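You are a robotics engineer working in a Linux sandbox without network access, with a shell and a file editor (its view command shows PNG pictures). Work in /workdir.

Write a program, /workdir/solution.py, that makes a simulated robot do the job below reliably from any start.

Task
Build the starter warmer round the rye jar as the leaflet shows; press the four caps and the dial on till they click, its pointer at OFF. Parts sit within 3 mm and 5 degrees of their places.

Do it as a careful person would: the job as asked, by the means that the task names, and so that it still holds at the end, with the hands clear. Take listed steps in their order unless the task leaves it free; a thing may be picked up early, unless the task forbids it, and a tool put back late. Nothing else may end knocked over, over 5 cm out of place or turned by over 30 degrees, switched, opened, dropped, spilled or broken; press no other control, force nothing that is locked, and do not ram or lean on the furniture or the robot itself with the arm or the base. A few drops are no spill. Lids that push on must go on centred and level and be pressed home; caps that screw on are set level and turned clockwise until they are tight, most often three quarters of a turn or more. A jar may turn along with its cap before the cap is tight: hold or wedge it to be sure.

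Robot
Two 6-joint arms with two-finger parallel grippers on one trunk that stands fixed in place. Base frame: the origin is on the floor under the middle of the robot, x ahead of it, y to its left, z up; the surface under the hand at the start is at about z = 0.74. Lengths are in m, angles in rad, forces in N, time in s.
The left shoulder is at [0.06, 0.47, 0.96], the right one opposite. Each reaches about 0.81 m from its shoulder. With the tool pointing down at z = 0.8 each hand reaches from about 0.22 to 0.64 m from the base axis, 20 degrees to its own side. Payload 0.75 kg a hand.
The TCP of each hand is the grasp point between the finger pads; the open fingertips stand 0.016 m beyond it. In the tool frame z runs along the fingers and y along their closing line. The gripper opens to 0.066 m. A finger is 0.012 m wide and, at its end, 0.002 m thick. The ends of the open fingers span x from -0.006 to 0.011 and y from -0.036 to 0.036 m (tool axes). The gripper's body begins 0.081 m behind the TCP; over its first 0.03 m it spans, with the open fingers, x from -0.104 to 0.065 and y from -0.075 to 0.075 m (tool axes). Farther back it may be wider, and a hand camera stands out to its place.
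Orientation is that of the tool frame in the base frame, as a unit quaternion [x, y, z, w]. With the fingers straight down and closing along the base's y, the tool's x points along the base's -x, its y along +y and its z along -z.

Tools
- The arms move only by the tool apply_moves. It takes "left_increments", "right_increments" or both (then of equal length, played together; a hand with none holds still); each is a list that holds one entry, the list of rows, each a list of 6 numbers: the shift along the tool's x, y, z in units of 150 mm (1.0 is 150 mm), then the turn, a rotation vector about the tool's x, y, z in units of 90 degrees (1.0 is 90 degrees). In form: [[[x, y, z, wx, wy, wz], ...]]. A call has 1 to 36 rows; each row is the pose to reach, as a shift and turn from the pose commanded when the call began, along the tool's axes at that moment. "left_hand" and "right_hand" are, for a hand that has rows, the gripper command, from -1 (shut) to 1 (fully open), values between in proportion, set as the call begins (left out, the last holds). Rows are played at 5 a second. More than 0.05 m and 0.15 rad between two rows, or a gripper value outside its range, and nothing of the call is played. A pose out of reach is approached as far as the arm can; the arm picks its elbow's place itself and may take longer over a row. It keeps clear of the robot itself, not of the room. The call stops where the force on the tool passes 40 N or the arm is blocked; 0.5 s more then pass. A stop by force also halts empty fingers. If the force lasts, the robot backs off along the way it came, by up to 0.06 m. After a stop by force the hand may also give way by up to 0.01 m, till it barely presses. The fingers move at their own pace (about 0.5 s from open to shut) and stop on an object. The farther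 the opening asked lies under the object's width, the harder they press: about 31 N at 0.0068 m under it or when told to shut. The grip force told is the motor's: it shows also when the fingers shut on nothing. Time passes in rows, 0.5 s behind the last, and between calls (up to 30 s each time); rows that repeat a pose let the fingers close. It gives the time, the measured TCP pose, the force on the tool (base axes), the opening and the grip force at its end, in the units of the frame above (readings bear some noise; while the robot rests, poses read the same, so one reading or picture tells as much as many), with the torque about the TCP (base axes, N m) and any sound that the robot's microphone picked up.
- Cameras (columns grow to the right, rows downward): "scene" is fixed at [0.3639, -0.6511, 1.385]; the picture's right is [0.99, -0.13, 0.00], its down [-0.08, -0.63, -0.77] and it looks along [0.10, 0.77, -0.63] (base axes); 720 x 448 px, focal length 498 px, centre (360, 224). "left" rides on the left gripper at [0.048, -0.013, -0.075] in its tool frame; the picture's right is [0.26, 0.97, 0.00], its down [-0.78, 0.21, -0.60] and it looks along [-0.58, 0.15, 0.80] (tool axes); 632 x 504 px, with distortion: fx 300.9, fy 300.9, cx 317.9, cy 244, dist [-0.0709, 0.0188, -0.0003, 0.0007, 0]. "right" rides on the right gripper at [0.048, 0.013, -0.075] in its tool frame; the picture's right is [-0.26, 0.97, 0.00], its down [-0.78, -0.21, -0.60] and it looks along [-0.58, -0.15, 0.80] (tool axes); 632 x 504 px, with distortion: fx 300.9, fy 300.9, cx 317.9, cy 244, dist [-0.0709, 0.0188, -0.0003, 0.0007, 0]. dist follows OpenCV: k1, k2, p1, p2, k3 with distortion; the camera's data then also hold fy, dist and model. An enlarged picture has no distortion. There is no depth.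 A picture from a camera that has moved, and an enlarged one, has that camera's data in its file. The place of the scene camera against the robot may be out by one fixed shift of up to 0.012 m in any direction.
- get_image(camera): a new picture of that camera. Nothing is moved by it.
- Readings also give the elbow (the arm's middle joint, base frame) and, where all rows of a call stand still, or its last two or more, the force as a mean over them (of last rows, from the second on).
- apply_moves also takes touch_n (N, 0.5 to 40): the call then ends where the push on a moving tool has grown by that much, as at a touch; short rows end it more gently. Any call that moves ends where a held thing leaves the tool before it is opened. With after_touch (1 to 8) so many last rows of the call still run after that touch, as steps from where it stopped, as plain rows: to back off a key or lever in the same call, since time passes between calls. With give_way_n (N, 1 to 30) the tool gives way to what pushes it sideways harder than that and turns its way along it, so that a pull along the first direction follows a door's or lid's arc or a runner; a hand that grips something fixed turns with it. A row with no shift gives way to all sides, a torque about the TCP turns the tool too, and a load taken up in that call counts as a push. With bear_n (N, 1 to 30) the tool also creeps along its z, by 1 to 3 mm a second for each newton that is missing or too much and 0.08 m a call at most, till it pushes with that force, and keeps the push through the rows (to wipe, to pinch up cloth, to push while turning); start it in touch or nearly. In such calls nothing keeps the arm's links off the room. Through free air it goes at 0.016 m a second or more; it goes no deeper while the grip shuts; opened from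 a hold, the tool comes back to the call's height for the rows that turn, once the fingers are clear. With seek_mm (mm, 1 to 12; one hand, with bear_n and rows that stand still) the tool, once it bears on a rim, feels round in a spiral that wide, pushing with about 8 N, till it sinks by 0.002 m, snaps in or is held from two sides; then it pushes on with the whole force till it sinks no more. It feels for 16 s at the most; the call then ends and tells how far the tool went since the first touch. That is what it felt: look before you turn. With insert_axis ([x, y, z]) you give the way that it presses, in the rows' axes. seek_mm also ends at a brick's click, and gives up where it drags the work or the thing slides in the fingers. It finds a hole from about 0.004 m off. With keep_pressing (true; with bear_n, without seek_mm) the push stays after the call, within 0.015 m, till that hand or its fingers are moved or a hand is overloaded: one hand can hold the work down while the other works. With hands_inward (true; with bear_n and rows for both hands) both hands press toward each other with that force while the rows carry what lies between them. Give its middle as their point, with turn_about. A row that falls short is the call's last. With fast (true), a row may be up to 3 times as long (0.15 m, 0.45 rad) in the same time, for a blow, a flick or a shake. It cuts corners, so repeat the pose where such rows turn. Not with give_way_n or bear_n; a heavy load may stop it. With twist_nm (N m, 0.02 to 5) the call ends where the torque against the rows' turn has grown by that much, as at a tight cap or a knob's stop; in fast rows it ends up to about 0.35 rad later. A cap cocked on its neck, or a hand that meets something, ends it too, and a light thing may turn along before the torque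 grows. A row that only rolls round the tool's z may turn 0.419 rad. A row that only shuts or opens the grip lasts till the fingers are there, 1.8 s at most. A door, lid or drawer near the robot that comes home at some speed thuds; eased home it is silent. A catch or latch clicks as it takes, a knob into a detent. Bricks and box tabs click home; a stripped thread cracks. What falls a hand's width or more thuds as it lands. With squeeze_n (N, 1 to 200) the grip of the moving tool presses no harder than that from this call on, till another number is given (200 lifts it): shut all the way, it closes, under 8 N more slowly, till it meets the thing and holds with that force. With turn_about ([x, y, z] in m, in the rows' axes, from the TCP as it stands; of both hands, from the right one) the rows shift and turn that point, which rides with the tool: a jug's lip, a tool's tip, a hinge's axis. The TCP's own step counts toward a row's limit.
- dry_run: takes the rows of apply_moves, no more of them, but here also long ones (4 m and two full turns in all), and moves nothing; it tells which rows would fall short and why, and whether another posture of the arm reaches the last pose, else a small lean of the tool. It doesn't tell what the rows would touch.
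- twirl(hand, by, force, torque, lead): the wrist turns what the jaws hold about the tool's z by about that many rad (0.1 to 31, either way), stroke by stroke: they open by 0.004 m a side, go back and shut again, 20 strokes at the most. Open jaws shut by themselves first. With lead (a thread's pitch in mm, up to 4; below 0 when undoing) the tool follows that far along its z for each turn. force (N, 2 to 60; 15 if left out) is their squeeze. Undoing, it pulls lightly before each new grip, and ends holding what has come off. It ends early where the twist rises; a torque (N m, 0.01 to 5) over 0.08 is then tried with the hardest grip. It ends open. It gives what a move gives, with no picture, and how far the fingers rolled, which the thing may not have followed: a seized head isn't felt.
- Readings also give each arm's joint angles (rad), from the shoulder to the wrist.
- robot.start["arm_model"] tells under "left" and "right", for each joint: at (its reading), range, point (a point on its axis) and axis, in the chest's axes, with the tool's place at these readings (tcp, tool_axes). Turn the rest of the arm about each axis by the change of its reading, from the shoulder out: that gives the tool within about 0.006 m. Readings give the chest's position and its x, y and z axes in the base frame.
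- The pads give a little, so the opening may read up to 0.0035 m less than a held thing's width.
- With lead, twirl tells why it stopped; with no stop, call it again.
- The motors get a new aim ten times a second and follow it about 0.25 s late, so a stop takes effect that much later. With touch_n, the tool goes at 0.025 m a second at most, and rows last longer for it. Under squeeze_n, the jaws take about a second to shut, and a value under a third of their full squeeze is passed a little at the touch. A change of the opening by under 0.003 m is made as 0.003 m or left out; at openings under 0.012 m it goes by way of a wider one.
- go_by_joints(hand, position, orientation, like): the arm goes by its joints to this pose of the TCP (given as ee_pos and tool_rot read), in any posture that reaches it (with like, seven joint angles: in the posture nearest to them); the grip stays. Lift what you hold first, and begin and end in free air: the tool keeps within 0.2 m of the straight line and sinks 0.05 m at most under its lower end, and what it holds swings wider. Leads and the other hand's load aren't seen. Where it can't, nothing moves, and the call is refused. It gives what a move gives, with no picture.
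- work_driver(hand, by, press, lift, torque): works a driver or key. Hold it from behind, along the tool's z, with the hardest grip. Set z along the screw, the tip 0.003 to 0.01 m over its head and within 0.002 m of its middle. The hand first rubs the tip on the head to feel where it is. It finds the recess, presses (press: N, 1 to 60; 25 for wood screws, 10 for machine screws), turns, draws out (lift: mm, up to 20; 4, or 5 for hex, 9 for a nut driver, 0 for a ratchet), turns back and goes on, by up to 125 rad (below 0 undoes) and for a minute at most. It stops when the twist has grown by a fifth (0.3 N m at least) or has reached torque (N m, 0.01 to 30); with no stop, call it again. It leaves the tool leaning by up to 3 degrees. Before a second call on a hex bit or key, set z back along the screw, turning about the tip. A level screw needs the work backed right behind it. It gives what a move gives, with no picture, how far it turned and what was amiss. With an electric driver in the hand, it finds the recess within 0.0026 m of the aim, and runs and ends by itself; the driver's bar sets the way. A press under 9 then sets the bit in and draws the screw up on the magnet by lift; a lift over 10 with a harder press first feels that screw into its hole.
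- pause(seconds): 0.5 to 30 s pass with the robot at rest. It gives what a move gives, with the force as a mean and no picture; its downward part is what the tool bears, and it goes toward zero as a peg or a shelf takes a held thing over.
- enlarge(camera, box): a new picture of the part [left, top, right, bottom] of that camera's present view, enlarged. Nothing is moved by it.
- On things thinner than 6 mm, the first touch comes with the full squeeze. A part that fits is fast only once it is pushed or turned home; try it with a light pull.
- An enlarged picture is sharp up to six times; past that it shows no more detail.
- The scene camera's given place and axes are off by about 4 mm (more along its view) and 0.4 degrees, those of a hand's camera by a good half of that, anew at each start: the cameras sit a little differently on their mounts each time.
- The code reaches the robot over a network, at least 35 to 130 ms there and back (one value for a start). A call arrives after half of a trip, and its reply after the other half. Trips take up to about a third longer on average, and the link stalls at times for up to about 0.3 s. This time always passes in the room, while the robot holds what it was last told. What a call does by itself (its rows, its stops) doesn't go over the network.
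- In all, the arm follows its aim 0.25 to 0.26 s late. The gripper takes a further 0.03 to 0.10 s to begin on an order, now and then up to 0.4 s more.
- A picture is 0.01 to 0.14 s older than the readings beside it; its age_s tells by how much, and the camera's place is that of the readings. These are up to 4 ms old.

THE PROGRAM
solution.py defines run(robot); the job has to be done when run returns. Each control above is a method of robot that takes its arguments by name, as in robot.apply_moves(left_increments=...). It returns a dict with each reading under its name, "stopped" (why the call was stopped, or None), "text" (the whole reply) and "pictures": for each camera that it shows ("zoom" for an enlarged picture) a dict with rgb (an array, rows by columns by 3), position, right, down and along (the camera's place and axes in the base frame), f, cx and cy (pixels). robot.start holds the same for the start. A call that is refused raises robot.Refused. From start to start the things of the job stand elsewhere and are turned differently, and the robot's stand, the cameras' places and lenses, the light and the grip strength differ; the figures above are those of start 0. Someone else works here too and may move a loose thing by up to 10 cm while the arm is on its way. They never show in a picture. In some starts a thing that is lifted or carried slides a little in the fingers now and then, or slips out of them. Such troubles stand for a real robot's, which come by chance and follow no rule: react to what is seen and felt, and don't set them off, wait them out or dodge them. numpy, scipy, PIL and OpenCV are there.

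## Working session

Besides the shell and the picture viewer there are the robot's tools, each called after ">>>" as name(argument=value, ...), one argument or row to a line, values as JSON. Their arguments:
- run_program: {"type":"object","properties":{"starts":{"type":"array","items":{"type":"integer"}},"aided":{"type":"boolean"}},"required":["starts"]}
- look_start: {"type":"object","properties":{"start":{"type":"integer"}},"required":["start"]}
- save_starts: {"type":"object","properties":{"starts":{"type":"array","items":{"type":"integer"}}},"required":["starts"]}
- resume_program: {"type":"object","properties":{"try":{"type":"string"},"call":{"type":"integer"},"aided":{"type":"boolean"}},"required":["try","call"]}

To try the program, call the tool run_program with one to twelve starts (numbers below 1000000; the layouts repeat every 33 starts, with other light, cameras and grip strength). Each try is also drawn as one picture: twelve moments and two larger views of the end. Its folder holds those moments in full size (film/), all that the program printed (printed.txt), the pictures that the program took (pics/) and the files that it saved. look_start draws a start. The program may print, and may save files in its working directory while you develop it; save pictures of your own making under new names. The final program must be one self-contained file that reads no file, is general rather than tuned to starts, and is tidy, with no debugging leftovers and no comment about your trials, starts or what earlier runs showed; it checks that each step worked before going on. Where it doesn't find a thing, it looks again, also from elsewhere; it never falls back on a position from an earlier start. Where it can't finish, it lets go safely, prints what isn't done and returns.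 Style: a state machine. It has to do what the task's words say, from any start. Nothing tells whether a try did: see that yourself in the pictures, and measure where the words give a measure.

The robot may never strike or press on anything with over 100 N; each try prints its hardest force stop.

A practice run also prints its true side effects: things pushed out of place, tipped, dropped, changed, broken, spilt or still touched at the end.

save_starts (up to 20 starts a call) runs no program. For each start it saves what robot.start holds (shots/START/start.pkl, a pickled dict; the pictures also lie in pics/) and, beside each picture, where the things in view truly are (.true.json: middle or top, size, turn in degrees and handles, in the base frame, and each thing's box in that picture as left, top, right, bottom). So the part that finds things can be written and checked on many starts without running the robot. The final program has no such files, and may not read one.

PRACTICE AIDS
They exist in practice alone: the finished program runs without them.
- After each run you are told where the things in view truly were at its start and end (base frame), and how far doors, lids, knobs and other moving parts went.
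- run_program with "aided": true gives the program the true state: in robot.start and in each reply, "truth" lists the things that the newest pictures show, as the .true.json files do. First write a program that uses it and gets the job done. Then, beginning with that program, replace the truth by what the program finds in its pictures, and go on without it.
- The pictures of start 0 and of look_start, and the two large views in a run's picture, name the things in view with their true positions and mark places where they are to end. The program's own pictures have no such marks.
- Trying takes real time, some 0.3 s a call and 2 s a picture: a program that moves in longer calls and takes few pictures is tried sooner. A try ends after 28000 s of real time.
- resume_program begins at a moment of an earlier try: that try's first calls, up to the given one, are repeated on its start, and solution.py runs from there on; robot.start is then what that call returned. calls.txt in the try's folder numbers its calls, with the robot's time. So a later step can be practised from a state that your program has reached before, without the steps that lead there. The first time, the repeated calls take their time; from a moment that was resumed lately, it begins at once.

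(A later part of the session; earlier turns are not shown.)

```bash
cd /workdir && cat src/g_hands.py src/h_job.py
```

```text
# ---------------------------------------------------------------- handling

# Where a part is aimed, in millimetres off its seat, at each try to get it in.
TRIES = ((0, 0), (0, 0), (2, 0), (-1, 1.7), (-1, -1.7))
# The shifts at which a thing is sought round its expected place.
NEARBY = np.array(list(itertools.product((0, -4, 4, -8, 8), (0, -4, 4, -8, 8), (0,)))) * MM
CLOSE_BY = NEARBY[abs(NEARBY).max(1) < 0.005]


class Hands:
    """Picks parts up and puts them down, each time guided by the hand's own camera."""

    def __init__(self, bench):
        self.bench, self.robot = bench, bench.robot

    # ---- looking from close by

    def sight(self, arm, thing, reaches=COARSE):
        """Measures a thing that stands free; returns its pose as this posture of the arm shows it."""
        bench = self.bench
        view = bench.picture(arm, np.vstack([solid.corners for solid in thing.bodies()]), 0.015)
        spread = [0.005, 0.005, 0.0015, *thing.leans, 0.05]
        found = search(view, thing.outline, thing.frame, spread, reaches, NEARBY, bench.screens(thing))
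        self.robot.note("sight", thing.name, untwist(inverse(thing.frame) @ found.frame) * 1e3, round(found.support, 2), found.count)
        if found.support < 0.45 or found.count < 12:
            raise Lost(thing, "is not where it was")
        thing.move(level(found.frame, thing.frame[2, 3]))
        return found.frame

    def sight_load(self, arm, view):
        """Measures how the part lies in the fingers, in which it may have slid down."""
        part, fingers = arm.load, view.fingers
        if not arm.has_hold():
            raise Setback(f"the {part.name} is no longer between the fingers")
        view.fingers = [] if part.flush else fingers
        shifts = [drift * view.tool[:3, 0] - slide * UP for drift in part.drifts for slide in np.arange(-3, 13, 3) * MM]
        found = search(view, joined((part.outline, inverse(arm.hold), ())), view.tool, part.play, FINE, shifts)
        view.fingers = fingers
        self.robot.note("hold", untwist(inverse(view.tool) @ found.frame) * 1e3, round(found.support, 2), found.count)
        if found.support > 0.35:
            arm.hold = arm.hold @ inverse(found.frame) @ view.tool
        part.frame = view.tool @ inverse(arm.hold)

    def sight_assembly(self, view, without):
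        """Measures the base by the marks on it that matter most and show well; returns its pose as this picture shows it."""
        bench, base = self.bench, self.bench.base
        inward = inverse(base.frame)
        for kinds in ((Frame,), (Base, Post), (Base, Post, Frame, Jar)):
            marks = [part for part in [base] + base.riders if isinstance(part, kinds) and part is not without]
            outline = joined(*[(mark.outline, inward @ mark.frame, [solid.at(inward) for solid in bench.screens(mark)]) for mark in marks])
            found = search(view, outline, base.frame, [0.003, 0.003, 0.0015, 0.003, 0.003, 0.008], COARSE[1:], CLOSE_BY)
            if found.count >= 25 and found.support >= 0.35:
                self.robot.note("base", untwist(inward @ found.frame) * 1e3, round(found.support, 2), found.count, len(kinds))
                base.move(level(found.frame, BASE_TOP))
                return found.frame
        self.robot.note("base unseen", round(found.support, 2), found.count)
        if found.sought > 70:
            raise Lost(base, "is not where it was")
        return base.frame

    # ---- taking

    def grasp(self, arm, part, hold):
        """Shuts the fingers on a part, looking at it on the way down and once more before they close."""
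        self.bench.travel(arm, arm.solve(part.frame @ standing_off(type(part), hold)), part.opening())
        seen = self.sight(arm, part)
        arm.shift(seen @ standing_off(type(part), hold) @ flat(z=0.006))
        arm.shift(level(seen) @ hold @ flat(z=-0.014), stride=0.01)
        if arm.glide(level(seen) @ hold, np.zeros(3), gate=0.007) > 0.003:
            raise Lost(part, "is in the way of the fingers")
        astray = untwist(inverse(level(self.sight(arm, part, FINE)) @ hold) @ arm.tool)
        if np.hypot(*astray[:2]) > 0.004:
            raise Setback(f"the fingers are not round the middle of the {part.name}")
        arm.grip(0)
        self.robot.note("grip", astray * 1e3, arm.opening * 1e3)
        if abs(arm.opening - part.width + 0.001) > 0.004 or arm.opening < 0.0007:
            raise Lost(part, "is not between the fingers")
        arm.load, arm.hold = part, hold @ twist(astray * [1, 0, 1, 0, 1, 0])

    def lift(self, arm, height):
        """Takes the held part straight up, and out of what it stood in."""
        arm.shift(raised(arm.tool, height), stride=0.008)
        self.bench.lifted(arm.load)

    def let_go(self, arm):
        part = arm.load
        arm.grip(part.opening())
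        arm.load = None
        arm.shift(arm.tool @ inverse(arm.hold) @ standing_off(type(part), arm.hold), stride=0.01)

    def withdraw(self, arm):
        """Draws an empty hand back from among the things."""
        if clearance(arm.bulk(arm.joints, hand_balls(WIDEST)), self.bench.obstacles()) < 0.015:
            arm.grip(min(arm.opening + 0.008, WIDEST))
            path = [arm.drawn_in(arm.tool @ flat(z=-back)) for back in np.arange(1, 7) * 0.01]
            arm.pursue([joints for joints in path if joints is not None] or [arm.joints])

    # ---- putting

    def lower(self, arm, target, rise, past=0.002):
        """Eases the held part down to a pose, the last of the way inside something; returns how far it falls short."""
        return arm.glide(raised(target, -past) @ arm.hold, inverse(arm.hold)[:3, 3], gate=rise + past + 0.001) - past

    def set_down(self, arm, target):
        """Stands the held part on the table or in its rack, and lets go."""
        part, rise = arm.load, (RACK_TOP - RACK_FLOOR) * arm.load.racked
        self.bench.travel(arm, arm.solve(raised(target, rise + HOVER) @ arm.hold))
        self.sight_load(arm, self.bench.picture(arm))
        for offset in TRIES:
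            arm.shift(raised(target, rise + 0.009) @ arm.hold, stride=0.006)
            if self.lower(arm, target @ flat(*np.multiply(offset, MM)), rise) < 0.005:
                part.frame = level(arm.tool @ inverse(arm.hold), part.floor)
                return self.let_go(arm)
        raise Setback(f"the {part.name} does not go down")

    def insert(self, arm, seat, place):
        """Carries the held part over its seat and lowers it in, feeling for the way where it lands on a rim."""
        part, bench = arm.load, self.bench
        enough = seat.rise - 0.004 if part.clicks else 0.003
        bench.travel(arm, arm.solve(raised(bench.base.frame @ place, seat.rise + HOVER) @ arm.hold))
        for offset in (None,) + TRIES:
            view = bench.picture(arm)
            self.sight_load(arm, view)
            target = self.sight_assembly(view, part) @ place
            if offset:
                short = self.lower(arm, target @ flat(*np.multiply(offset, MM)), seat.rise)
                for _ in range(2):
                    if short > enough and seat.rise and not arm.clicked and not isinstance(part, Pane):
                        arm.seek()
                        short = (arm.tool @ inverse(arm.hold))[2, 3] - target[2, 3]
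                        self.robot.note("seek", untwist(inverse(target) @ arm.tool @ inverse(arm.hold)) * 1e3)
                        if short > seat.rise - 0.002:
                            break
                self.robot.note("down", short * 1e3, arm.force)
                if short < enough or arm.clicked:
                    part.frame = bench.base.frame @ place
                    return
                arm.shift(raised(arm.tool, seat.rise + 0.004 - min(short, seat.rise)), stride=0.008)
            arm.shift(raised(target, seat.rise + 0.009) @ arm.hold, stride=0.005)
        raise Setback(f"the {part.name} does not go into its place")

    def press(self, arm):
        """Presses the held part home, unless it has clicked already, and eases off."""
        if not arm.clicked:
            arm.bear(10, 16, 22, 28)
        arm.grip(None)

    def misfit(self, arm, seat):
        """Measures a part that has been let go; returns its shift and turn from its seat."""
        part, bench = seat.part, self.bench
        place = inverse(bench.base.frame) @ part.frame
        base = self.sight_assembly(bench.picture(arm), part)
        view = bench.picture(arm, np.vstack([solid.corners for solid in part.bodies()]), 0.015)
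        spread = [0.004, 0.004, 0.003] + [0.03 if part.radius > 0.05 else 0.004] * 2 + [0.2]
        shifts = np.vstack([CLOSE_BY, np.outer((0.004, 0.008, 0.012), UP)])
        found = search(view, part.outline, part.turned(base @ place, [view]), spread, FINE, shifts, bench.screens(part))
        error = untwist(level(inverse(base @ seat.place) @ found.frame))
        error[3], error[5] = lean_of(found.frame), wrap(error[5], seat.period) if seat.period else 0
        self.robot.note("check", error * 1e3, round(found.support, 2), found.count)
        if found.support < 0.35:
            raise Lost(part, "is not in its place")
        part.frame = bench.base.frame @ level(inverse(base) @ found.frame)
        return error

    # ---- dragging

    def drag(self, drag):
        """Slides the base, or a rack, over the table leg by leg; the hand turns as the base is seen to turn."""
        arm, thing, bench = drag.arm, drag.thing, self.bench
        self.grasp(arm, drag.handle, drag.hold)
        inward = inverse(thing.frame) @ drag.handle.frame @ drag.hold
        pivot, astray = flat(*carry(inward, drag.handle.pinch(drag.hold))), 0.0
        for step in drag.path:
            arm.shift(step @ pivot @ flat(yaw=astray) @ inverse(pivot) @ inward, stride=0.006, touching=True)
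            thing.move(level(arm.tool @ inverse(inward), thing.floor))
            if thing is bench.base:
                view = bench.picture(arm)
                guesses = [thing.frame @ pivot @ flat(yaw=yaw) @ inverse(pivot) for yaw in (0, -0.08, 0.08)]
                found = max((fit([view], Base.outline, guess, [0.005, 0.005, 0.002, 0.01, 0.01, 0.1], COARSE) for guess in guesses),
                            key=lambda found: found.count)
                if found.support > 0.5:
                    thing.move(level(found.frame, BASE_TOP))
                    astray = wrap(yaw_of(thing.frame) - yaw_of(step))
                    astray -= np.clip(2 * astray, -0.06, 0.06)
                self.robot.note("drag", untwist(inverse(step) @ thing.frame) * 1e3, round(found.support, 2), arm.force, arm.opening * 1e3)
            if not arm.has_hold() or abs(astray) > 0.2:
                raise Lost(thing, "does not follow the hand")
        self.let_go(arm)


# ---------------------------------------------------------------- the job

MOST_SETBACKS = 14
MOST_DRAGS = 9
MOST_ASIDES = 20
EASY = 4.0  # the cost up to which a direct way is taken without a thought of handing the part on


class Job:
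    """The state machine. Each state does one thing and returns the next state."""

    def __init__(self, robot):
        self.robot, self.bench = robot, Bench(robot)
        self.hands, self.steps = Hands(self.bench), leaflet_steps()
        self.seat = self.plan = None  # the seat being filled, and the way being taken
        self.origin = None  # where the part in the hand came from: its pose and what it stood in
        self.drags, self.asides = 0, 0  # how many drags there were, and how many parts were put aside
        self.stuck = []  # the parts not to be put aside any more
        self.trouble, self.setbacks = None, 0

    def run(self, state):
        while state:
            self.robot.state(self, state)
            try:
                state = state()
            except (Setback, self.robot.Refused) as trouble:
                print(f"Setback: {trouble}.")
                self.trouble, self.setbacks = trouble, self.setbacks + 1
                state = self.recover if self.setbacks <= MOST_SETBACKS else self.finish

    def seats(self):
        return [seat for step in self.steps for seat in step]

    # ---- getting ready

    def calibrate(self):
        self.bench.search_base()
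        self.bench.calibrate(len(BASE_POSTURES))
        return self.survey

    def survey(self):
        """Finds all things; while some are missing, it looks from further places."""
        bench, views = self.bench, []
        for shift in ((0, 0), (0.06, 0.07), (-0.05, -0.08)):
            for arm in bench.arms:
                new = bench.overview(arm, np.add(SURVEY_SPOTS[arm.name], shift))
                bench.learn_wood(arm, new)
                views += new
            missing = bench.take_stock(views)
            if not missing:
                return self.arrange
        raise Setback("not found: " + ", ".join(missing))

    def arrange(self):
        """Step 1: stands the racks and the base where the hands can work, with what is in the way put aside."""
        bench, self.seat = self.bench, None
        for thing in bench.all(PostRack) + bench.all(PaneRack) + [bench.base]:
            self.plan = self.drags < MOST_DRAGS and plan_drag(bench, thing, self.stuck)
            if self.plan and not self.plan.in_the_way:
                return self.drag
            if self.plan:
                part, path = self.plan.in_the_way[0], self.plan.path
                swept = [solid.at(step) for step in path for solid in thing.solids]
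                self.plan = plan_aside(bench, part, swept, path[-1] if thing is bench.base else bench.base.frame)
                self.stuck += [] if self.plan else [part]
                return self.pick if self.plan else self.arrange
        return self.clear

    def drag(self):
        self.drags += 1
        self.hands.drag(self.plan)
        return self.arrange

    def clear(self):
        """Moves away what the walls would shut in, and measures the base anew if it has moved."""
        bench = self.bench
        if apart(bench.base.frame, bench.stands[-1]) > 0.01:
            bench.calibrate(4)
        for part in bench.all((Frame, Cap, Lid)):
            if part not in self.stuck and apart(part.frame, bench.base.frame) < 0.2 and shut_in(bench, part):
                self.plan = plan_aside(bench, part, [], bench.base.frame)
                self.stuck.append(part)
                if self.plan:
                    return self.pick
        return self.choose

    # ---- one part after the other

    def choose(self):
        """Takes up the leaflet's next step: its farthest seat first, with the part that is easiest to bring."""
        bench = self.bench
        step = next((step for step in self.steps if not all(seat.done for seat in step)), None)
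        if step is None:
            return self.finish
        seats = sorted((seat for seat in step if not seat.done),
                       key=lambda seat: (not seat.part, -reaches(bench, (bench.base.frame @ seat.place)[:, 3])[0]))
        for seat in seats:
            parts = [seat.part] if seat.part else [part for part in bench.all(seat.kind) if part not in bench.base.riders]
            self.seat, self.plan = seat, best_plan(bench, parts, seat.targets(bench.base.frame), seat)
            if not (seat.kind.racked or seat.part or self.plan and self.plan.cost < EASY):
                relay = plan_relay(bench, parts, seat, self.plan.cost - 2 if self.plan else np.inf)
                if relay:
                    self.seat, self.plan = None, relay
            if self.plan:
                return self.reseat if seat.part else self.pick
        self.seat, self.plan = None, plan_access(bench, parts)
        if self.plan:
            return self.pick
        raise Lost(parts[0], "cannot be brought to its place")

    def pick(self):
        arm, part = self.plan.arm, self.plan.part
        self.asides += not self.seat
        if self.asides > MOST_ASIDES:
            return self.finish
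        self.hands.grasp(arm, part, self.plan.hold)
        self.origin = part.frame, self.bench.carrier(part)
        self.hands.lift(arm, part.lift)
        return self.insert if self.seat else self.put_aside

    def put_aside(self):
        self.hands.set_down(self.plan.arm, self.plan.target)
        return self.choose if self.bench.base.riders else self.arrange

    def insert(self):
        arm, seat, base = self.plan.arm, self.seat, self.bench.base
        turn = yaw_of(inverse(base.frame @ seat.place) @ self.plan.target)
        arm.clicked = False
        self.hands.insert(arm, seat, seat.place @ flat(yaw=turn - (wrap(turn, seat.period) if seat.period else 0)))
        seat.part = arm.load
        base.riders.append(seat.part)
        return self.press if seat.kind.clicks else self.release

    def press(self):
        self.hands.press(self.plan.arm)
        return self.release

    def release(self):
        self.hands.let_go(self.plan.arm)
        self.seat.clicked = self.seat.kind.clicks and self.plan.arm.clicked
        return self.check

    def check(self):
        """Looks at how a part sits; of a cap that has clicked and not come off again, that tells enough."""
        seat, base = self.seat, self.bench.base
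        if seat.period or not seat.clicked:
            x, y, z, lean, _, turn = self.hands.misfit(self.plan.arm, seat)
            if seat.kind.clicks and not seat.clicked:
                raise Setback(f"the {seat.kind.name} has not clicked")
            if abs(turn) > 3 * DEG or not seat.clicked and (np.hypot(x, y) > 0.0022 or z > 0.003 or lean > 3.5 * DEG):
                raise Setback(f"the {seat.kind.name} does not sit right")
        seat.done = True
        seat.part.frame = base.frame @ seat.place @ flat(yaw=yaw_of(inverse(base.frame @ seat.place) @ seat.part.frame))
        return self.choose

    def reseat(self):
        """Takes hold of a part that does not sit right: to turn and press it, or to lift it and put it in anew."""
        arm, seat, part = self.plan.arm, self.seat, self.seat.part
        self.hands.grasp(arm, part, self.plan.hold)
        arm.clicked = seat.clicked
        if not part.clicks or not seat.clicked and apart(part.frame, self.bench.base.frame @ seat.place) > 0.0025:
            seat.part = None
            self.hands.lift(arm, seat.rise + 0.008)
            return self.insert
        if seat.period:
            turn = yaw_of(inverse(part.frame) @ self.bench.base.frame @ seat.place)
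            arm.shift(arm.tool @ inverse(arm.hold) @ flat(yaw=turn) @ arm.hold)
        return self.press

    # ---- when something has gone wrong, and at the end

    def free_hands(self):
        """Puts back what a hand holds and draws both hands clear; returns a part that has slipped out, if any."""
        bench, fallen = self.bench, None
        for arm in bench.arms:
            part = arm.load
            if part and not arm.has_hold():
                arm.load = None
                if not isinstance(self.plan, Drag):
                    fallen, part.frame = part, level(arm.tool @ inverse(arm.hold), part.floor)
                    bench.lifted(part)
            elif part and (part is bench.base or bench.carrier(part)):
                self.hands.let_go(arm)
            elif part:
                self.hands.set_down(arm, self.origin[0])
                if self.origin[1]:
                    self.origin[1].riders.append(part)
            self.hands.withdraw(arm)
        return fallen

    def recover(self):
        """Frees the hands and looks for what is lost; what slipped out over its rack or its seat is sought there first."""
        bench, seat = self.bench, self.seat
        fallen = self.free_hands()
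        if not bench.clutter:
            return self.calibrate
        if fallen and seat and apart(fallen.frame, bench.base.frame @ seat.place) < 0.01:
            seat.part, fallen.frame = fallen, level(fallen.frame, (bench.base.frame @ seat.place)[2, 3])
            bench.base.riders.append(fallen)
            self.plan.arm.grip(fallen.opening())
            return self.check
        lost = fallen or getattr(self.trouble, "thing", None)
        if fallen and fallen.racked and apart(fallen.frame, self.origin[0]) < 0.01:
            fallen.frame = self.origin[0]
            self.origin[1].riders.append(fallen)
        elif lost:
            for seat in self.seats():
                if seat.part is lost:
                    seat.part, seat.done = None, False
                    bench.lifted(lost)
            bench.relocate(bench.carrier(lost) or lost)
        return self.choose if bench.base.riders else self.arrange

    def finish(self):
        """Leaves the hands empty and clear, and tells what is not done."""
        for action in [self.free_hands] + [lambda arm=arm: self.bench.park(arm) for arm in self.bench.arms]:
            try:
                action()
            except (Setback, self.robot.Refused) as trouble:
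                print(f"While clearing the hands: {trouble}.")
        left = [seat.kind.name for seat in self.seats() if not seat.done]
        print("Not done: " + ", ".join(left) + "." if left else "The warmer is built.")


def run(robot):
    job = Job(robot)
    job.run(job.calibrate)
```

```bash
cd /workdir && cat src/e_bench.py
```

```text
# ---------------------------------------------------------------- the bench

WORKSPACE = (0.2, 0.84, -0.54, 0.56)
TABLE_TOP = block(0, 1.2, -1, 1, 0.6, TABLE)
TRUNK = block(-0.3, 0.186, -0.4, 0.4, 0.6, 0.95)
NEIGHBOURS = [block(0.2, 1, 0.54, 1, TABLE, 0.86), block(0.7, 1, -1, -0.36, TABLE, 1.0)]
UNSURVEYED = [block(0.2, 0.75, -0.6, 0.6, TABLE, 0.885),
              Solid([(x, y, z) for x, z in ((0.62, TABLE), (0.78, 1.04), (1.0, TABLE)) for y in (-1, 1)])]
SURVEY_SPOTS = {"left": ((0.33, 0.05), (0.55, 0.05), (0.66, 0.15), (0.6, 0.33), (0.35, 0.33)),
                "right": ((0.33, -0.02), (0.55, -0.02), (0.62, -0.25), (0.38, -0.25))}
# Height, distance toward the shoulder, and in degrees how far round the base and how far turned the camera is.
BASE_POSTURES = ((0.32, 0.1, 0, 0), (0.25, 0.14, 70, -50), (0.25, 0.05, 0, -115), (0.24, 0.24, 0, -20),
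                 (0.3, 0.18, -60, -30), (0.25, 0.14, -70, 60), (0.25, 0.05, 0, 115), (0.3, 0.18, 60, 40))


def clearance(bulk, solids, enough=0.03):
    """The least room between some balls and some solids, told up to what is enough."""
    least, lows, highs = enough, bulk[:, :3] - bulk[:, 3:] - enough, bulk[:, :3] + bulk[:, 3:] + enough
    lowest, highest = lows.min(0), highs.max(0)
    for solid in solids:
        low, high = solid.corners.min(0), solid.corners.max(0)
        if (highest > low).all() and (lowest < high).all():
            near = bulk[((highs > low) & (lows < high)).all(1)]
            least = (solid.gap(near[:, :3]) - near[:, 3]).min(initial=least)
    return least


class Clutter:
    """All that is neither bare table nor a known thing, taken to stand some centimetres high."""
    top = TABLE + 0.05

    def __init__(self, views, solids):
        self.grid = grid = Grid(*WORKSPACE, 0.004)
        bare, steepest = np.zeros((2, len(grid.ys), len(grid.xs)))
        for view in views:
            wood, shown = grid.seen(view, view.mask("wood"), TABLE)
            hidden = grid.seen(view, view.shade(solids, 6), TABLE)[0] > 0
            steep = shown * np.where(hidden, 0.01, unit(view.eye - grid.points(TABLE))[..., 2])
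            bare, steepest = np.where(steep > steepest, np.maximum(wood, hidden), bare), np.maximum(steep, steepest)
        patches = cv2.connectedComponents(cv2.morphologyEx((bare > 0.5).astype("u1"), cv2.MORPH_OPEN, np.ones((3, 3), "u1")))[1]
        taken = (patches != np.bincount(patches[patches > 0]).argmax()).astype("u1")
        taken = cv2.morphologyEx(taken, cv2.MORPH_OPEN, np.ones((4, 4), "u1"))
        taken[[0, -1]] = taken[:, [0, -1]] = 1
        self.distance = (cv2.distanceTransform(1 - taken, cv2.DIST_L2, 5) - cv2.distanceTransform(taken, cv2.DIST_L2, 5)) * grid.cell
        self.corners = np.array([(WORKSPACE[0], WORKSPACE[2], TABLE), (WORKSPACE[1], WORKSPACE[3], self.top)])

    def gap(self, points):
        column, row = np.clip(self.grid.cells(points), 0, np.array(self.distance.shape[::-1]) - 1).T
        return np.maximum(self.distance[row, column], points[:, 2] - self.top)


class Bench:
    """What is known of the things on the table, and the means to look at them and to move among them."""

    def __init__(self, robot):
        self.robot = robot
        self.left, self.right = self.arms = Arm(robot, "left"), Arm(robot, "right")
        self.lenses = {arm: robot.start["pictures"][arm.name] for arm in self.arms}
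        self.base, self.clutter = None, None
        self.things, self.parked = [], set()
        self.stands, self.sightings = [], []  # the poses that the base has had, and how the hands saw it there

    def all(self, kind):
        return [thing for thing in self.things if isinstance(thing, kind)]

    def carrier(self, thing):
        """What a thing stands in or on, or None where that is the table."""
        return next((other for other in self.things if thing in other.riders), None)

    def loose(self):
        """The parts that stand on the table."""
        return [part for part in self.all((Dial, Plate, Jar, Frame, Cap, Lid)) if not self.carrier(part)]

    def lifted(self, thing):
        if self.carrier(thing):
            self.carrier(thing).riders.remove(thing)

    def bodies(self, *without):
        return [solid for thing in self.things if thing not in without for solid in thing.bodies()]

    def obstacles(self, *without):
        return [TABLE_TOP, TRUNK] + NEIGHBOURS + ([self.clutter] if self.clutter else UNSURVEYED) + self.bodies(*without)

    # ---- moving

    def route(self, arm, goal, hand, solids):
        """The lowest way up, across and down to a set of joint readings that keeps clear, or None."""
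        def room(path):
            return clearance(np.vstack([arm.bulk(joints, hand) for joints in path]), solids)

        def rise(joints, height):
            tool = arm.tool_at(joints)
            count = int(np.ceil(max(height - tool[2, 3], 0) / 0.03))
            return [joints] + [arm.drawn_in(raised(tool, (height - tool[2, 3]) * (k + 1) / count)) for k in range(count)]

        ends = min(room([arm.joints]), room([goal]))
        best = None
        for height in np.arange(min(arm.tool[2, 3], arm.tool_at(goal)[2, 3]), 1.14, 0.025):
            up, down = rise(arm.joints, height), rise(goal, height)[::-1]
            if any(joints is None for joints in up + down):
                break
            across = list(np.linspace(up[-1], down[0], int(abs(down[0] - up[-1]).max() / 0.04) + 2))
            free = min(room(across) - 0.01, room(up + down))
            if best is None or free > best[0] + 0.001:
                best = free, up[1:] + up[-1:] * (len(up) > 1) + across[-1:] * (1 + (len(down) > 1)) + down[1:]
            if free > min(0.015, ends - 0.001) and room(across) > 0.02:
                break
        return best[1] if best and best[0] > min(0, ends - 0.011) else None

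    def travel(self, arm, goal, opening=None):
        """Takes an arm, with what it holds, to a set of joint readings; the other arm gets out of the way first."""
        other = self.left if arm is self.right else self.right
        if other not in self.parked and self.base:
            self.park(other)
        self.go(arm, goal, opening)

    def go(self, arm, goal, opening=None):
        hand = hand_balls(round(max(arm.opening, opening or 0), 3))
        if arm.load:
            hand = np.vstack([hand, balls(carry(inverse(arm.hold), arm.load.skin()), 0)])
        path = None if goal is None else self.route(arm, goal, hand, self.obstacles(arm.load))
        if path is None:
            raise Setback(f"there is no clear way for the {arm.name} arm")
        self.parked.discard(arm)
        arm.pursue(path, rest=2, opening=opening)

    def park(self, arm):
        self.go(arm, arm.solve(pointing_down((0.33, 0.45 * arm.side, 1.06), 0)))
        self.parked.add(arm)

    # ---- looking

    def picture(self, arm, around=None, margin=0.02):
        """A new picture from a hand at rest; enlarged, where points are given, to what lies round them."""
        if around is None:
            return View(self.robot.get_image(camera=arm.name)["pictures"][arm.name], arm)
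        whole = View(self.lenses[arm], arm)
        pixels = whole.pixels(around)
        pad = margin * whole.focal / np.linalg.norm(around.mean(0) - whole.eye)
        low, high = np.clip(pixels.min(0) - pad, 0, whole.size), np.clip(pixels.max(0) + pad, 0, whole.size)
        size = whole.size * np.clip(((high - low) / whole.size).max(), 1 / 5, 1)
        corner = np.clip((low + high - size) / 2, 0, whole.size - size)
        box = [int(round(value)) for value in (*corner, *corner + size)]
        return View(self.robot.enlarge(camera=arm.name, box=box)["pictures"]["zoom"], arm)

    def face(self, arm, target, height, away=0.0, round_by=0.0, turn=0.0, opening=WIDEST):
        """Shows a point to a hand's camera, from a height over it and some way toward the shoulder."""
        bearing = arm.bearing(target)
        for extra in np.arange(0, 0.3, 0.02):
            eye = target + height * UP - rot([0, 0, bearing + round_by]) @ [away, 0, 0] - rot([0, 0, bearing]) @ [extra, 0, 0]
            joints = arm.solve(arm.looking(eye, target, bearing + turn))
            if joints is not None and clearance(arm.bulk(joints, hand_balls(WIDEST)), self.obstacles()) > 0.015:
                self.travel(arm, joints, opening)
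                return True
        return False

    def screens(self, thing):
        """The solids that can hide a part of a thing."""
        foot = thing.frame[2, 3]
        return [solid for other in self.things if other is not thing and not isinstance(other, Pane)
                for solid in other.bodies() if solid.corners[:, 2].max() > foot + 0.005]

    # ---- calibration

    def glimpse_base(self, view, middle, half):
        """The base as one picture shows it, allowing for a camera whose pose is known only roughly."""
        grid = Grid(middle[0] - half, middle[0] + half, middle[1] - half, middle[1] + half, 0.004)
        image, shown = Base.mosaic([view], grid)
        yaws = Base.yaws()
        scores = np.array([likeness(image, shown, *Base.pattern(*grid.stencil(0.165, yaw))) for yaw in yaws])
        fits = []
        for sector in np.split(np.arange(len(yaws)), 6):
            for score, row, column in grid.peaks(scores[sector].max(0), 2, 0.05):
                if score > 0.6 * scores.max():
                    yaw = yaws[sector[scores[sector, row, column].argmax()]]
                    fits.append(fit([view], Base.outline, flat(grid.xs[column], grid.ys[row], BASE_TOP, yaw),
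                                    [0.03] * 3 + [0.1] * 3, np.array([10, 7, 4, 2.5, 1.5, 1]) * MM))
        best = max(fits, key=lambda found: found.count * found.support, default=None)
        return best if best and best.support > 0.65 and best.count > 90 else None

    def search_base(self):
        for arm, x, y in ((self.left, 0.46, 0.08), (self.left, 0.56, 0.1), (self.left, 0.38, 0.02),
                          (self.right, 0.5, -0.1), (self.left, 0.48, 0.25), (self.right, 0.4, -0.2)):
            other = self.left if arm is self.right else self.right
            if other not in self.parked:
                self.park(other)
            if self.face(arm, np.array([x, y, BASE_TOP]), 0.36, 0.1, opening=0):
                found = self.glimpse_base(self.picture(arm), (x, y), 0.3)
                if found:
                    self.base = self.base or Base(found.frame)
                    self.base.move(level(found.frame, BASE_TOP))
                    return
        raise Setback("the base is not in sight")

    def sight_base(self, arm, count):
        """Measures the base from so many postures of an arm, and corrects the arm's errors by them."""
        middle, seen = carry(self.base.frame, [0, -0.0285, 0]), 0
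        for height, away, round_by, turn in BASE_POSTURES:
            if seen == count or not self.face(arm, middle, height, away, round_by * DEG, turn * DEG, opening=0):
                continue
            view = self.picture(arm, self.base.bodies()[0].corners, 0.015 if seen > 2 else 0.04)
            found = self.glimpse_base(view, middle, 0.2)
            if found:
                seen += 1
                spread = np.linalg.inv(found.information) + np.diag([0.2 * MM] * 3 + [0.0007] * 3) ** 2
                self.sightings.append((arm, view.joints, inverse(view.frame) @ found.frame, len(self.stands) - 1,
                                       np.linalg.cholesky(np.linalg.inv(spread)).T))
                self.adjust()
        if seen < count * 0.6:
            raise Lost(self.base, f"is not seen well enough by the {arm.name} camera")

    def calibrate(self, count):
        """Measures the base where it now stands with both hands."""
        self.stands.append(self.base.frame)
        for arm in self.arms:
            self.sight_base(arm, count)

    def adjust(self):
        """Finds the encoder offsets, camera mounts and base poses that explain all sightings of the base."""
        stands, split = self.stands, 2 * len(ERRORS)
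        spreads = np.r_[ERRORS, ERRORS, np.ones(3 * len(stands))]

        def misses(values):
            for arm, errors in zip(self.arms, (values * spreads)[:split].reshape(2, -1)):
                arm.correct(errors)
            self.stands = [stand @ flat(x, y, 0, yaw) for stand, (x, y, yaw) in zip(stands, values[split:].reshape(-1, 3))]
            return np.concatenate([values] + [weight @ untwist(inverse(arm.tool_at(joints) @ arm.mount @ seen) @ self.stands[k])
                                              for arm, joints, seen, k, weight in self.sightings])

        values = np.r_[self.left.errors, self.right.errors, np.zeros(3 * len(stands))] / spreads
        misses(least_squares(misses, values, x_scale="jac", loss="soft_l1", f_scale=2, max_nfev=12).x)
        self.base.move(self.stands[-1])

    # ---- finding things

    def overview(self, arm, spots):
        """Pictures from high above some places on the table."""
        return [self.picture(arm) for x, y in spots
                if self.face(arm, np.array([x, y, TABLE]), 0.38, 0.08, 0, -arm.bearing((x, y)))]

    def learn_wood(self, arm, views):
        grid = Grid(0.3, 0.64, -0.3, 0.33, 0.005)
        seen = [grid.seen(view, view.rgb.astype("f4"), TABLE) for view in views]
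        arm.wood = np.median(np.vstack([image[shown] for image, shown in seen]), 0)

    def find(self, kind, views, area, count, others):
        """Up to so many things of a kind in an area, apart from some other solids."""
        things = []
        for _, frame in candidates(kind, views, area, count, others):
            frame = kind.turned(frame, views)
            spread = [0.004, 0.004, 1e-5, 1e-5, 1e-5, 0.05]
            things.append(kind(fit(views, kind.outline, frame, spread, COARSE[1:4], self.screens(kind(frame))).frame))
        return things

    def take_stock(self, views):
        """Finds all things in the pictures; returns the names of those that are missing."""
        self.things, missing = [self.base], []
        for view in views:
            view.place()
        for kind, count in ((Leaflet, 1), (Lid, 1), (Frame, 1), (Jar, 1), (PostRack, 1), (PaneRack, 1), (Plate, 1),
                            (Dial, 1), (Cap, 4)):
            found = self.find(kind, views, WORKSPACE, count, self.bodies())
            self.things += found
            missing += [kind.name] * (count - len(found))
        for rack_kind, kind in ((PostRack, Post), (PaneRack, Pane)):
            for rack in self.all(rack_kind):
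                rack.riders = [kind(rack.frame @ flat(0, y, RACK_FLOOR - TABLE)) for y in rack.slots]
                self.things += rack.riders
        if not missing:
            self.clutter = Clutter(views, self.bodies())
        return missing

    def relocate(self, thing):
        """Looks for a thing from above: round its last place, and then all over the table."""
        if isinstance(thing, Base):
            return self.search_base()
        if isinstance(thing, (Post, Pane)):
            raise Lost(thing, "has fallen")
        x, y = thing.frame[:2, 3]
        nearer = min(self.arms, key=lambda arm: np.linalg.norm(arm.shoulder[:2] - (x, y)))
        rounds = ((nearer, ((x, y), (x - 0.08, y + 0.06), (x + 0.05, y - 0.06))),
                  *((arm, SURVEY_SPOTS[arm.name]) for arm in self.arms))
        views = []
        for arm, spots in rounds:
            views += self.overview(arm, spots)
            found = views and self.find(type(thing), views, WORKSPACE, 1, self.bodies(thing, *thing.riders))
            if found:
                turn = wrap(yaw_of(found[0].frame) - yaw_of(thing.frame), thing.period or 2 * np.pi)
                return thing.move(flat(*found[0].frame[:3, 3], yaw_of(thing.frame) + turn))
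        raise Lost(thing, "is nowhere to be seen")
```

```bash
cd /workdir && cat src/f_plan.py
```

```text
# ---------------------------------------------------------------- planning

SOCKET_DEPTH = 0.0205
SHOULDERS = Post.shoulder - SOCKET_DEPTH  # how high the frame lies over the base
TOWER = slab(0.061, 0.061, 0, SHOULDERS + 0.02)
HOVER = 0.018  # how high over its way in a part is first held
DRAG_STEP = 0.01
RUBBING = 0.08  # how far from its middle, on the whole, the base rubs on the table
WORTH_A_DRAG = 2.5  # the least gain in cost for which a thing is dragged
LEAST_BEND = 0.56  # the elbow's reading at the longest reach that leaves room to correct


@dataclass(eq=False)
class Seat:
    """A part's place on the base."""
    kind: type
    place: np.ndarray
    rise: float  # how far the part goes in
    period: float  # the turn after which the part fits again; 0 if it fits at any turn
    part: Thing = None  # what has been put there
    clicked: bool = False
    done: bool = False  # whether that sits as it should

    def targets(self, base):
        turns = np.arange(0, 2 * np.pi - 1e-6, self.period or 15 * DEG)
        return [(0.0, base @ self.place @ flat(yaw=yaw)) for yaw in turns]


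def leaflet_steps():
    """The seats of the leaflet's steps 2 to 9. Within a step the order is free."""
    return [[Seat(Dial, flat(0.035, -0.093, 0.001, QUARTER), 0.011, 2 * np.pi)],
            [Seat(Plate, flat(z=MM), 0.003, 0)],
            [Seat(Jar, flat(z=MM + Plate.height), 0.0, 0)],
            [Seat(Post, flat(x, y, -SOCKET_DEPTH), SOCKET_DEPTH, QUARTER) for x, y in CORNERS],
            [Seat(Pane, flat(yaw=k * QUARTER) @ flat(0, 0.05, MM), SHOULDERS - MM, np.pi) for k in range(4)],
            [Seat(Frame, flat(z=SHOULDERS), Post.height - Post.shoulder, QUARTER)],
            [Seat(Cap, flat(x, y, SHOULDERS + Frame.height), 0.008, 0) for x, y in CORNERS],
            [Seat(Lid, flat(z=SHOULDERS + Frame.height - 0.0058), 0.006, QUARTER)]]


@dataclass
class Plan:
    """One arm's way to take a part and put it somewhere."""
    cost: float
    arm: Arm
    part: Thing
    hold: np.ndarray  # the tool's pose in the part's frame
    target: np.ndarray  # the part's pose at the end


@dataclass
class Drag:
    """One arm's way to slide the base, or a rack, over the table by a handle."""
    arm: Arm
    thing: Thing
    handle: Thing
    hold: np.ndarray  # the tool's pose in the handle's frame
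    path: list  # the thing's poses on the way
    in_the_way: list  # the parts that have to be put aside first


def standing_off(kind, hold):
    """The hold drawn back along the fingers till their tips are well over the part."""
    return hold @ flat(z=(kind.height - kind.lowest + 0.016) / hold[2, 2])


def strain(arm, tools, opening, solids):
    """How awkward some tool poses are for an arm; endless where it cannot take them or would touch something."""
    postures = []
    for tool in tools:
        postures.append(arm.solve(tool))
        if postures[-1] is None or postures[-1][2] < LEAST_BEND or abs(postures[-1] - postures[-2:][0]).max() > 1:
            return np.inf
    postures = np.array(postures)
    bulk = np.vstack([arm.bulk(joints, hand_balls(opening)) for joints in postures])
    if clearance(bulk, solids) < 0.0005:
        return np.inf
    tight = max(0.0, 1 - clearance(bulk + [0, 0, 0.007, 0], solids) / 0.008)
    stretched, straight = max(0.0, 1.0 - postures[:, 2].min()), max(0.0, 0.7 - postures[:, 4].min())
    near_end = max(0.0, abs(postures[:, 5]).max() - 2.6)
    return 4 * tight + 12 * stretched ** 2 + 20 * (straight ** 2 + near_end) + 0.05 * (postures[0, [3, 5]] ** 2).sum()


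def ways_to_take(bench, parts, care=1.0, further=(), without=()):
    """Yields the cost, part, arm and hold of each way to take one of some parts, after the cost of its tilt alone."""
    kind, obstacles = type(parts[0]), [bench.obstacles(part, *without) + list(further) for part in parts]
    tilts = range(kind.tilts[0], kind.tilts[1] + 1, 5)
    for tilting, degrees in sorted((care * (degrees / 15) ** 2 + excess(-degrees, 20, 8), degrees) for degrees in tilts):
        for (part, solids), arm, hold in itertools.product(zip(parts, obstacles), bench.arms, kind.holds(degrees)):
            tools = part.frame @ hold, raised(part.frame @ hold, part.lift), part.frame @ standing_off(kind, hold)
            yield tilting, tilting + strain(arm, tools, kind.opening(), solids), part, arm, hold


def cost_to_take(bench, part, further=(), without=()):
    """The least cost of taking a part, with some further solids in the way or without some things."""
    least = np.inf
    for tilting, taking, *_ in ways_to_take(bench, [part], 1.0, further, without):
        if tilting >= least:
            break
        least = min(least, taking)
    return least


def best_plan(bench, parts, targets, seat=None, limit=np.inf):
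    """The easiest way for either arm to put one of some parts at one of some poses, or None.

    The targets are pairs of a cost and a pose, the cheapest first; they lie on the table unless a seat is given.
    """
    best, known, rise = None, {}, seat.rise if seat else 0.0
    solids = bench.obstacles(*parts[:1] * (len(parts) == 1))
    for tilting, taking, part, arm, hold in ways_to_take(bench, parts, 1.0 if seat else 0.4):
        if tilting + targets[0][0] >= limit:
            break
        for cost, target in targets:
            if taking + cost >= limit:
                break
            end = target @ hold
            key = arm.name, (end.round(4) + 0.0).tobytes()
            if key not in known:
                known[key] = strain(arm, [raised(end, up) for up in (rise + HOVER, rise / 2, 0)], part.opening(), solids)
            if taking + cost + known[key] < limit:
                limit = taking + cost + known[key]
                best = Plan(limit, arm, part, hold, target)
    return best


class Floor:
    """How far each spot of the table lies from the clutter, and from each of some groups of solids."""

    def __init__(self, bench, groups):
        self.grid = grid = bench.clutter.grid
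        free = [~np.any([grid.covered(solid) for solid in group], 0) for group in groups]
        self.maps = np.array([bench.clutter.distance + 0.005] + [
            (cv2.distanceTransform(cells.astype("u1"), cv2.DIST_L2, 5) - 0.5) * grid.cell for cells in free])

    def room(self, points):
        """The least distance of each set of points from the clutter and from each group."""
        column, row = np.moveaxis(np.clip(self.grid.cells(points), 0, np.array(self.maps.shape[:0:-1]) - 1), -1, 0)
        return self.maps[:, row, column].min(-1)


def reaches(bench, places):
    """How far some places lie from the left and from the right shoulder."""
    return [np.linalg.norm(places[..., :2] - arm.shoulder[:2], axis=-1) for arm in bench.arms]


def excess(length, easy, unit_of_cost):
    return (np.maximum(length - easy, 0) / unit_of_cost) ** 2


def placed(poses, points):
    """Points of a thing, seen from above, at each of some rows of x, y and yaw."""
    spots = (poses[..., :1] + 1j * poses[..., 1:2]) + np.exp(1j * poses[..., 2:]) * (points[:, 0] + 1j * points[:, 1])
    return np.stack([spots.real, spots.imag], -1)


def awkwardness(bench, thing, poses, shielded, slack=1.0):
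    """What it would cost to work with the base, or a rack, at some rows of x, y and yaw.

    The left hand has to reach over the base's far wall. A rack has to end near where it stood, but may
    stray for a while from parts that it shields from the hands.
    """
    if isinstance(thing, Base):
        left, right = reaches(bench, poses)
        far_wall = np.sort(reaches(bench, placed(poses, CORNERS))[0])[..., 2]
        return excess(left, 0.49, 0.018) + excess(far_wall, 0.535, 0.005) + 8 * np.log1p(excess(right, 0.57, 0.022) / 8)
    slots = placed(poses, carry(inverse(thing.frame), [rider.frame[:3, 3] for rider in thing.riders]))
    cost = excess(reaches(bench, slots)[0].max(-1), thing.easy_reach, 0.012)
    for part in shielded:
        wanted = max(0.19, min(apart(part.frame, rider.frame) for rider in thing.riders) + 0.02)
        cost = cost + 20 * (np.linalg.norm(slots - part.frame[:2, 3], axis=-1).min(-1) < wanted)
    off = np.maximum(np.linalg.norm(poses[..., :2] - thing.home[:2, 3], axis=-1) / 0.04,
                     abs(wrap(poses[..., 2] - yaw_of(thing.home))) / (17 * DEG))
    return cost + (3 if shielded else 1000) * (off > slack)


def trails(thing, grip):
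    """The rows of x, y and yaw that a thing goes through, step by step, when a point of it is led along various curves.

    The base is too heavy to be turned by the fingers, so it trails; a rack turns with the hand.
    """
    heading, bend = np.array(list(itertools.product(np.arange(0, 360, 10) * DEG, (-12, -6, 0, 6, 12)))).T
    lever = grip - complex(*thing.solids[0].corners.mean(0)[:2])
    yaw, rows = yaw_of(thing.frame) + 0 * bend, []
    point = complex(*thing.frame[:2, 3]) + grip * np.exp(1j * yaw)
    for step in range(28):
        way = DRAG_STEP * np.exp(1j * (heading + bend * DRAG_STEP * step))
        trailing = (way * np.conj(lever * np.exp(1j * yaw))).imag / (RUBBING ** 2 + abs(lever) ** 2)
        point, yaw = point + way, yaw + (trailing if isinstance(thing, Base) else bend * DRAG_STEP / 2)
        middle = point - grip * np.exp(1j * yaw)
        rows.append(np.c_[middle.real, middle.imag, yaw])
    return np.stack(rows, 1)


def plan_drag(bench, thing, stuck=()):
    """A drag that brings the base, or a rack, within easier reach, or None. What is stuck cannot be put aside."""
    now = np.array([*thing.frame[:2, 3], yaw_of(thing.frame)])
    near = [part for part in bench.loose() if apart(part.frame, thing.frame) < 0.3 and part not in stuck]
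    shielded = [part for part in near if thing is not bench.base and isinstance(part, (Dial, Plate, Jar))
                and cost_to_take(bench, part) == np.inf and cost_to_take(bench, part, without=[thing] + thing.riders) < np.inf]
    best, limit = None, awkwardness(bench, thing, now, shielded, 1.1) - WORTH_A_DRAG
    if limit < 0:
        return None
    others = [other for other in bench.things if other is not thing and not bench.carrier(other)]
    floor, solids = Floor(bench, [other.bodies() for other in others]), bench.obstacles(thing, *thing.riders)
    tolls = np.array([np.inf] + [1.0 if other in bench.loose() and other not in stuck else np.inf for other in others])
    low, high = thing.solids[0].corners.min(0), thing.solids[0].corners.max(0)
    rim = rectangle(low[0], high[0], low[1], high[1], 0, -0.004, 0.012)
    margins = np.minimum(0.012, floor.room(placed(now, rim)) - 0.003)[:, None, None]

    @lru_cache(maxsize=None)
    def pulls(x, y):
        paths = trails(thing, complex(x, y))
        blocked = np.logical_or.accumulate(floor.room(placed(paths, rim)) < margins, -1)
        costs = awkwardness(bench, thing, paths, shielded) + np.where(blocked, tolls[:, None, None], 0).sum(0)
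        return paths, blocked, costs + 6 * DRAG_STEP * np.arange(paths.shape[1])

    for tilting, taking, handle, arm, hold in ways_to_take(bench, [thing] if thing is bench.base else thing.riders, 0.2):
        if taking >= limit:
            continue
        inward = inverse(thing.frame) @ handle.frame @ hold
        paths, blocked, costs = pulls(*carry(inward, handle.pinch(hold))[:2].round(2))
        for curve in np.argsort(costs.min(1))[:12]:
            steps = costs[curve].argmin()
            if taking + costs[curve, steps] >= limit:
                break
            path = [flat(x, y, thing.floor, yaw) for x, y, yaw in paths[curve, steps::-2][::-1]]
            cost = taking + costs[curve, steps] + strain(arm, [step @ inward for step in [thing.frame] + path], handle.opening(), solids)
            if cost < limit:
                limit, best = cost, Drag(arm, thing, handle, hold, path, list(itertools.compress(others, blocked[1:, curve, steps])))
    if best:
        moved = [solid.at(best.path[-1] @ inverse(thing.frame)) for each in [thing] + thing.riders for solid in each.bodies()]
        best.in_the_way += [part for part in near if part not in best.in_the_way and apart(part.frame, best.path[-1]) < 0.25
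                            and cost_to_take(bench, part, moved) == np.inf and cost_to_take(bench, part) < np.inf]
    return best


def free_spots(bench, part, cost_at, count, keep_off=()):
    """Some good places on the table for a part, well apart; each is a list of pairs of cost and pose, variously turned."""
    floor = Floor(bench, [bench.bodies(part) + list(keep_off)])
    room = floor.maps.min(0) - part.skin()[:, 0].max()
    costs = cost_at(floor.grid.points(TABLE)) + excess(-room, -0.045, 0.02) + 1000 * (room < 0.012)
    spots = []
    for score, row, column in floor.grid.peaks(-costs, count, 0.03):
        turns = np.array([0, 1, -1, 2, -2, 3, -3, 4, -4, 5, -5, 6, -6, 8, -8, 10, -10, 12]) * 15 * DEG
        poses = [flat(floor.grid.xs[column], floor.grid.ys[row], TABLE, yaw_of(part.frame) + turn) for turn in turns]
        spots.append([(-score, spot) for spot in poses if score > -1000 and floor.room(carry(spot, part.skin())).min() > 0.008])
    return [spot for spot in spots if spot]


def spots_for(bench, arm, part, count, keep_off=()):
    """Free places near a part that lie within an arm's easy reach."""
    def cost_at(places):
        reach = reaches(bench, places)[bench.arms.index(arm)]
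        return excess(reach, 0.53, 0.04) + excess(-reach, -0.33, 0.02) + 4 * np.linalg.norm(places - part.frame[:3, 3], axis=-1)

    return free_spots(bench, part, cost_at, count, keep_off)


def plan_aside(bench, part, keep_off, base):
    """A way to put a part off some solids and, if there is room, well away from where the base is to stand; or None."""
    for reach in (0.15, 0.12, 0.07):
        solids = keep_off + [drum(reach, 0, MM).at(base)]
        targets = [target for arm in bench.arms for spot in spots_for(bench, arm, part, 8, solids) for target in spot]
        plan = targets and best_plan(bench, [part], sorted(targets, key=lambda target: target[0]))
        if plan:
            return plan


def shut_in(bench, part):
    """Whether a part that is wanted late would be hard to get at once the walls stand."""
    return cost_to_take(bench, part, [TOWER.at(bench.base.frame)]) > cost_to_take(bench, part) + 4


def plan_access(bench, parts):
    """A way to put aside a loose part that keeps the hands from one of some parts, or None."""
    for part, other in itertools.product(parts, bench.loose()):
        if other is not part and apart(part.frame, other.frame) < 0.2 and cost_to_take(bench, part, without=[other]) < np.inf:
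            plan = plan_aside(bench, other, [drum(0.15, 0, MM).at(part.frame)], bench.base.frame)
            if plan and cost_to_take(bench, part) == np.inf:
                return plan


def plan_relay(bench, parts, seat, limit):
    """A way to stand a part on the table where it is easier to take to its seat, with either arm; or None."""
    part, best = min(parts, key=lambda part: abs(part.frame[1, 3])), None
    start, nearer = part.frame, bench.arms[np.argmin(reaches(bench, part.frame[:, 3]))]
    shared = free_spots(bench, part, lambda places: excess(np.maximum(*reaches(bench, places)), 0.55, 0.03), 7)
    for spot in shared + spots_for(bench, nearer, part, 4):
        first = best_plan(bench, [part], [(0.0, target) for _, target in spot], limit=limit)
        if first:
            part.frame = first.target
            second = best_plan(bench, [part], seat.targets(bench.base.frame), seat, limit - first.cost)
            part.frame = start
            if second:
                best, limit = first, first.cost + second.cost - 0.5
    return best
```

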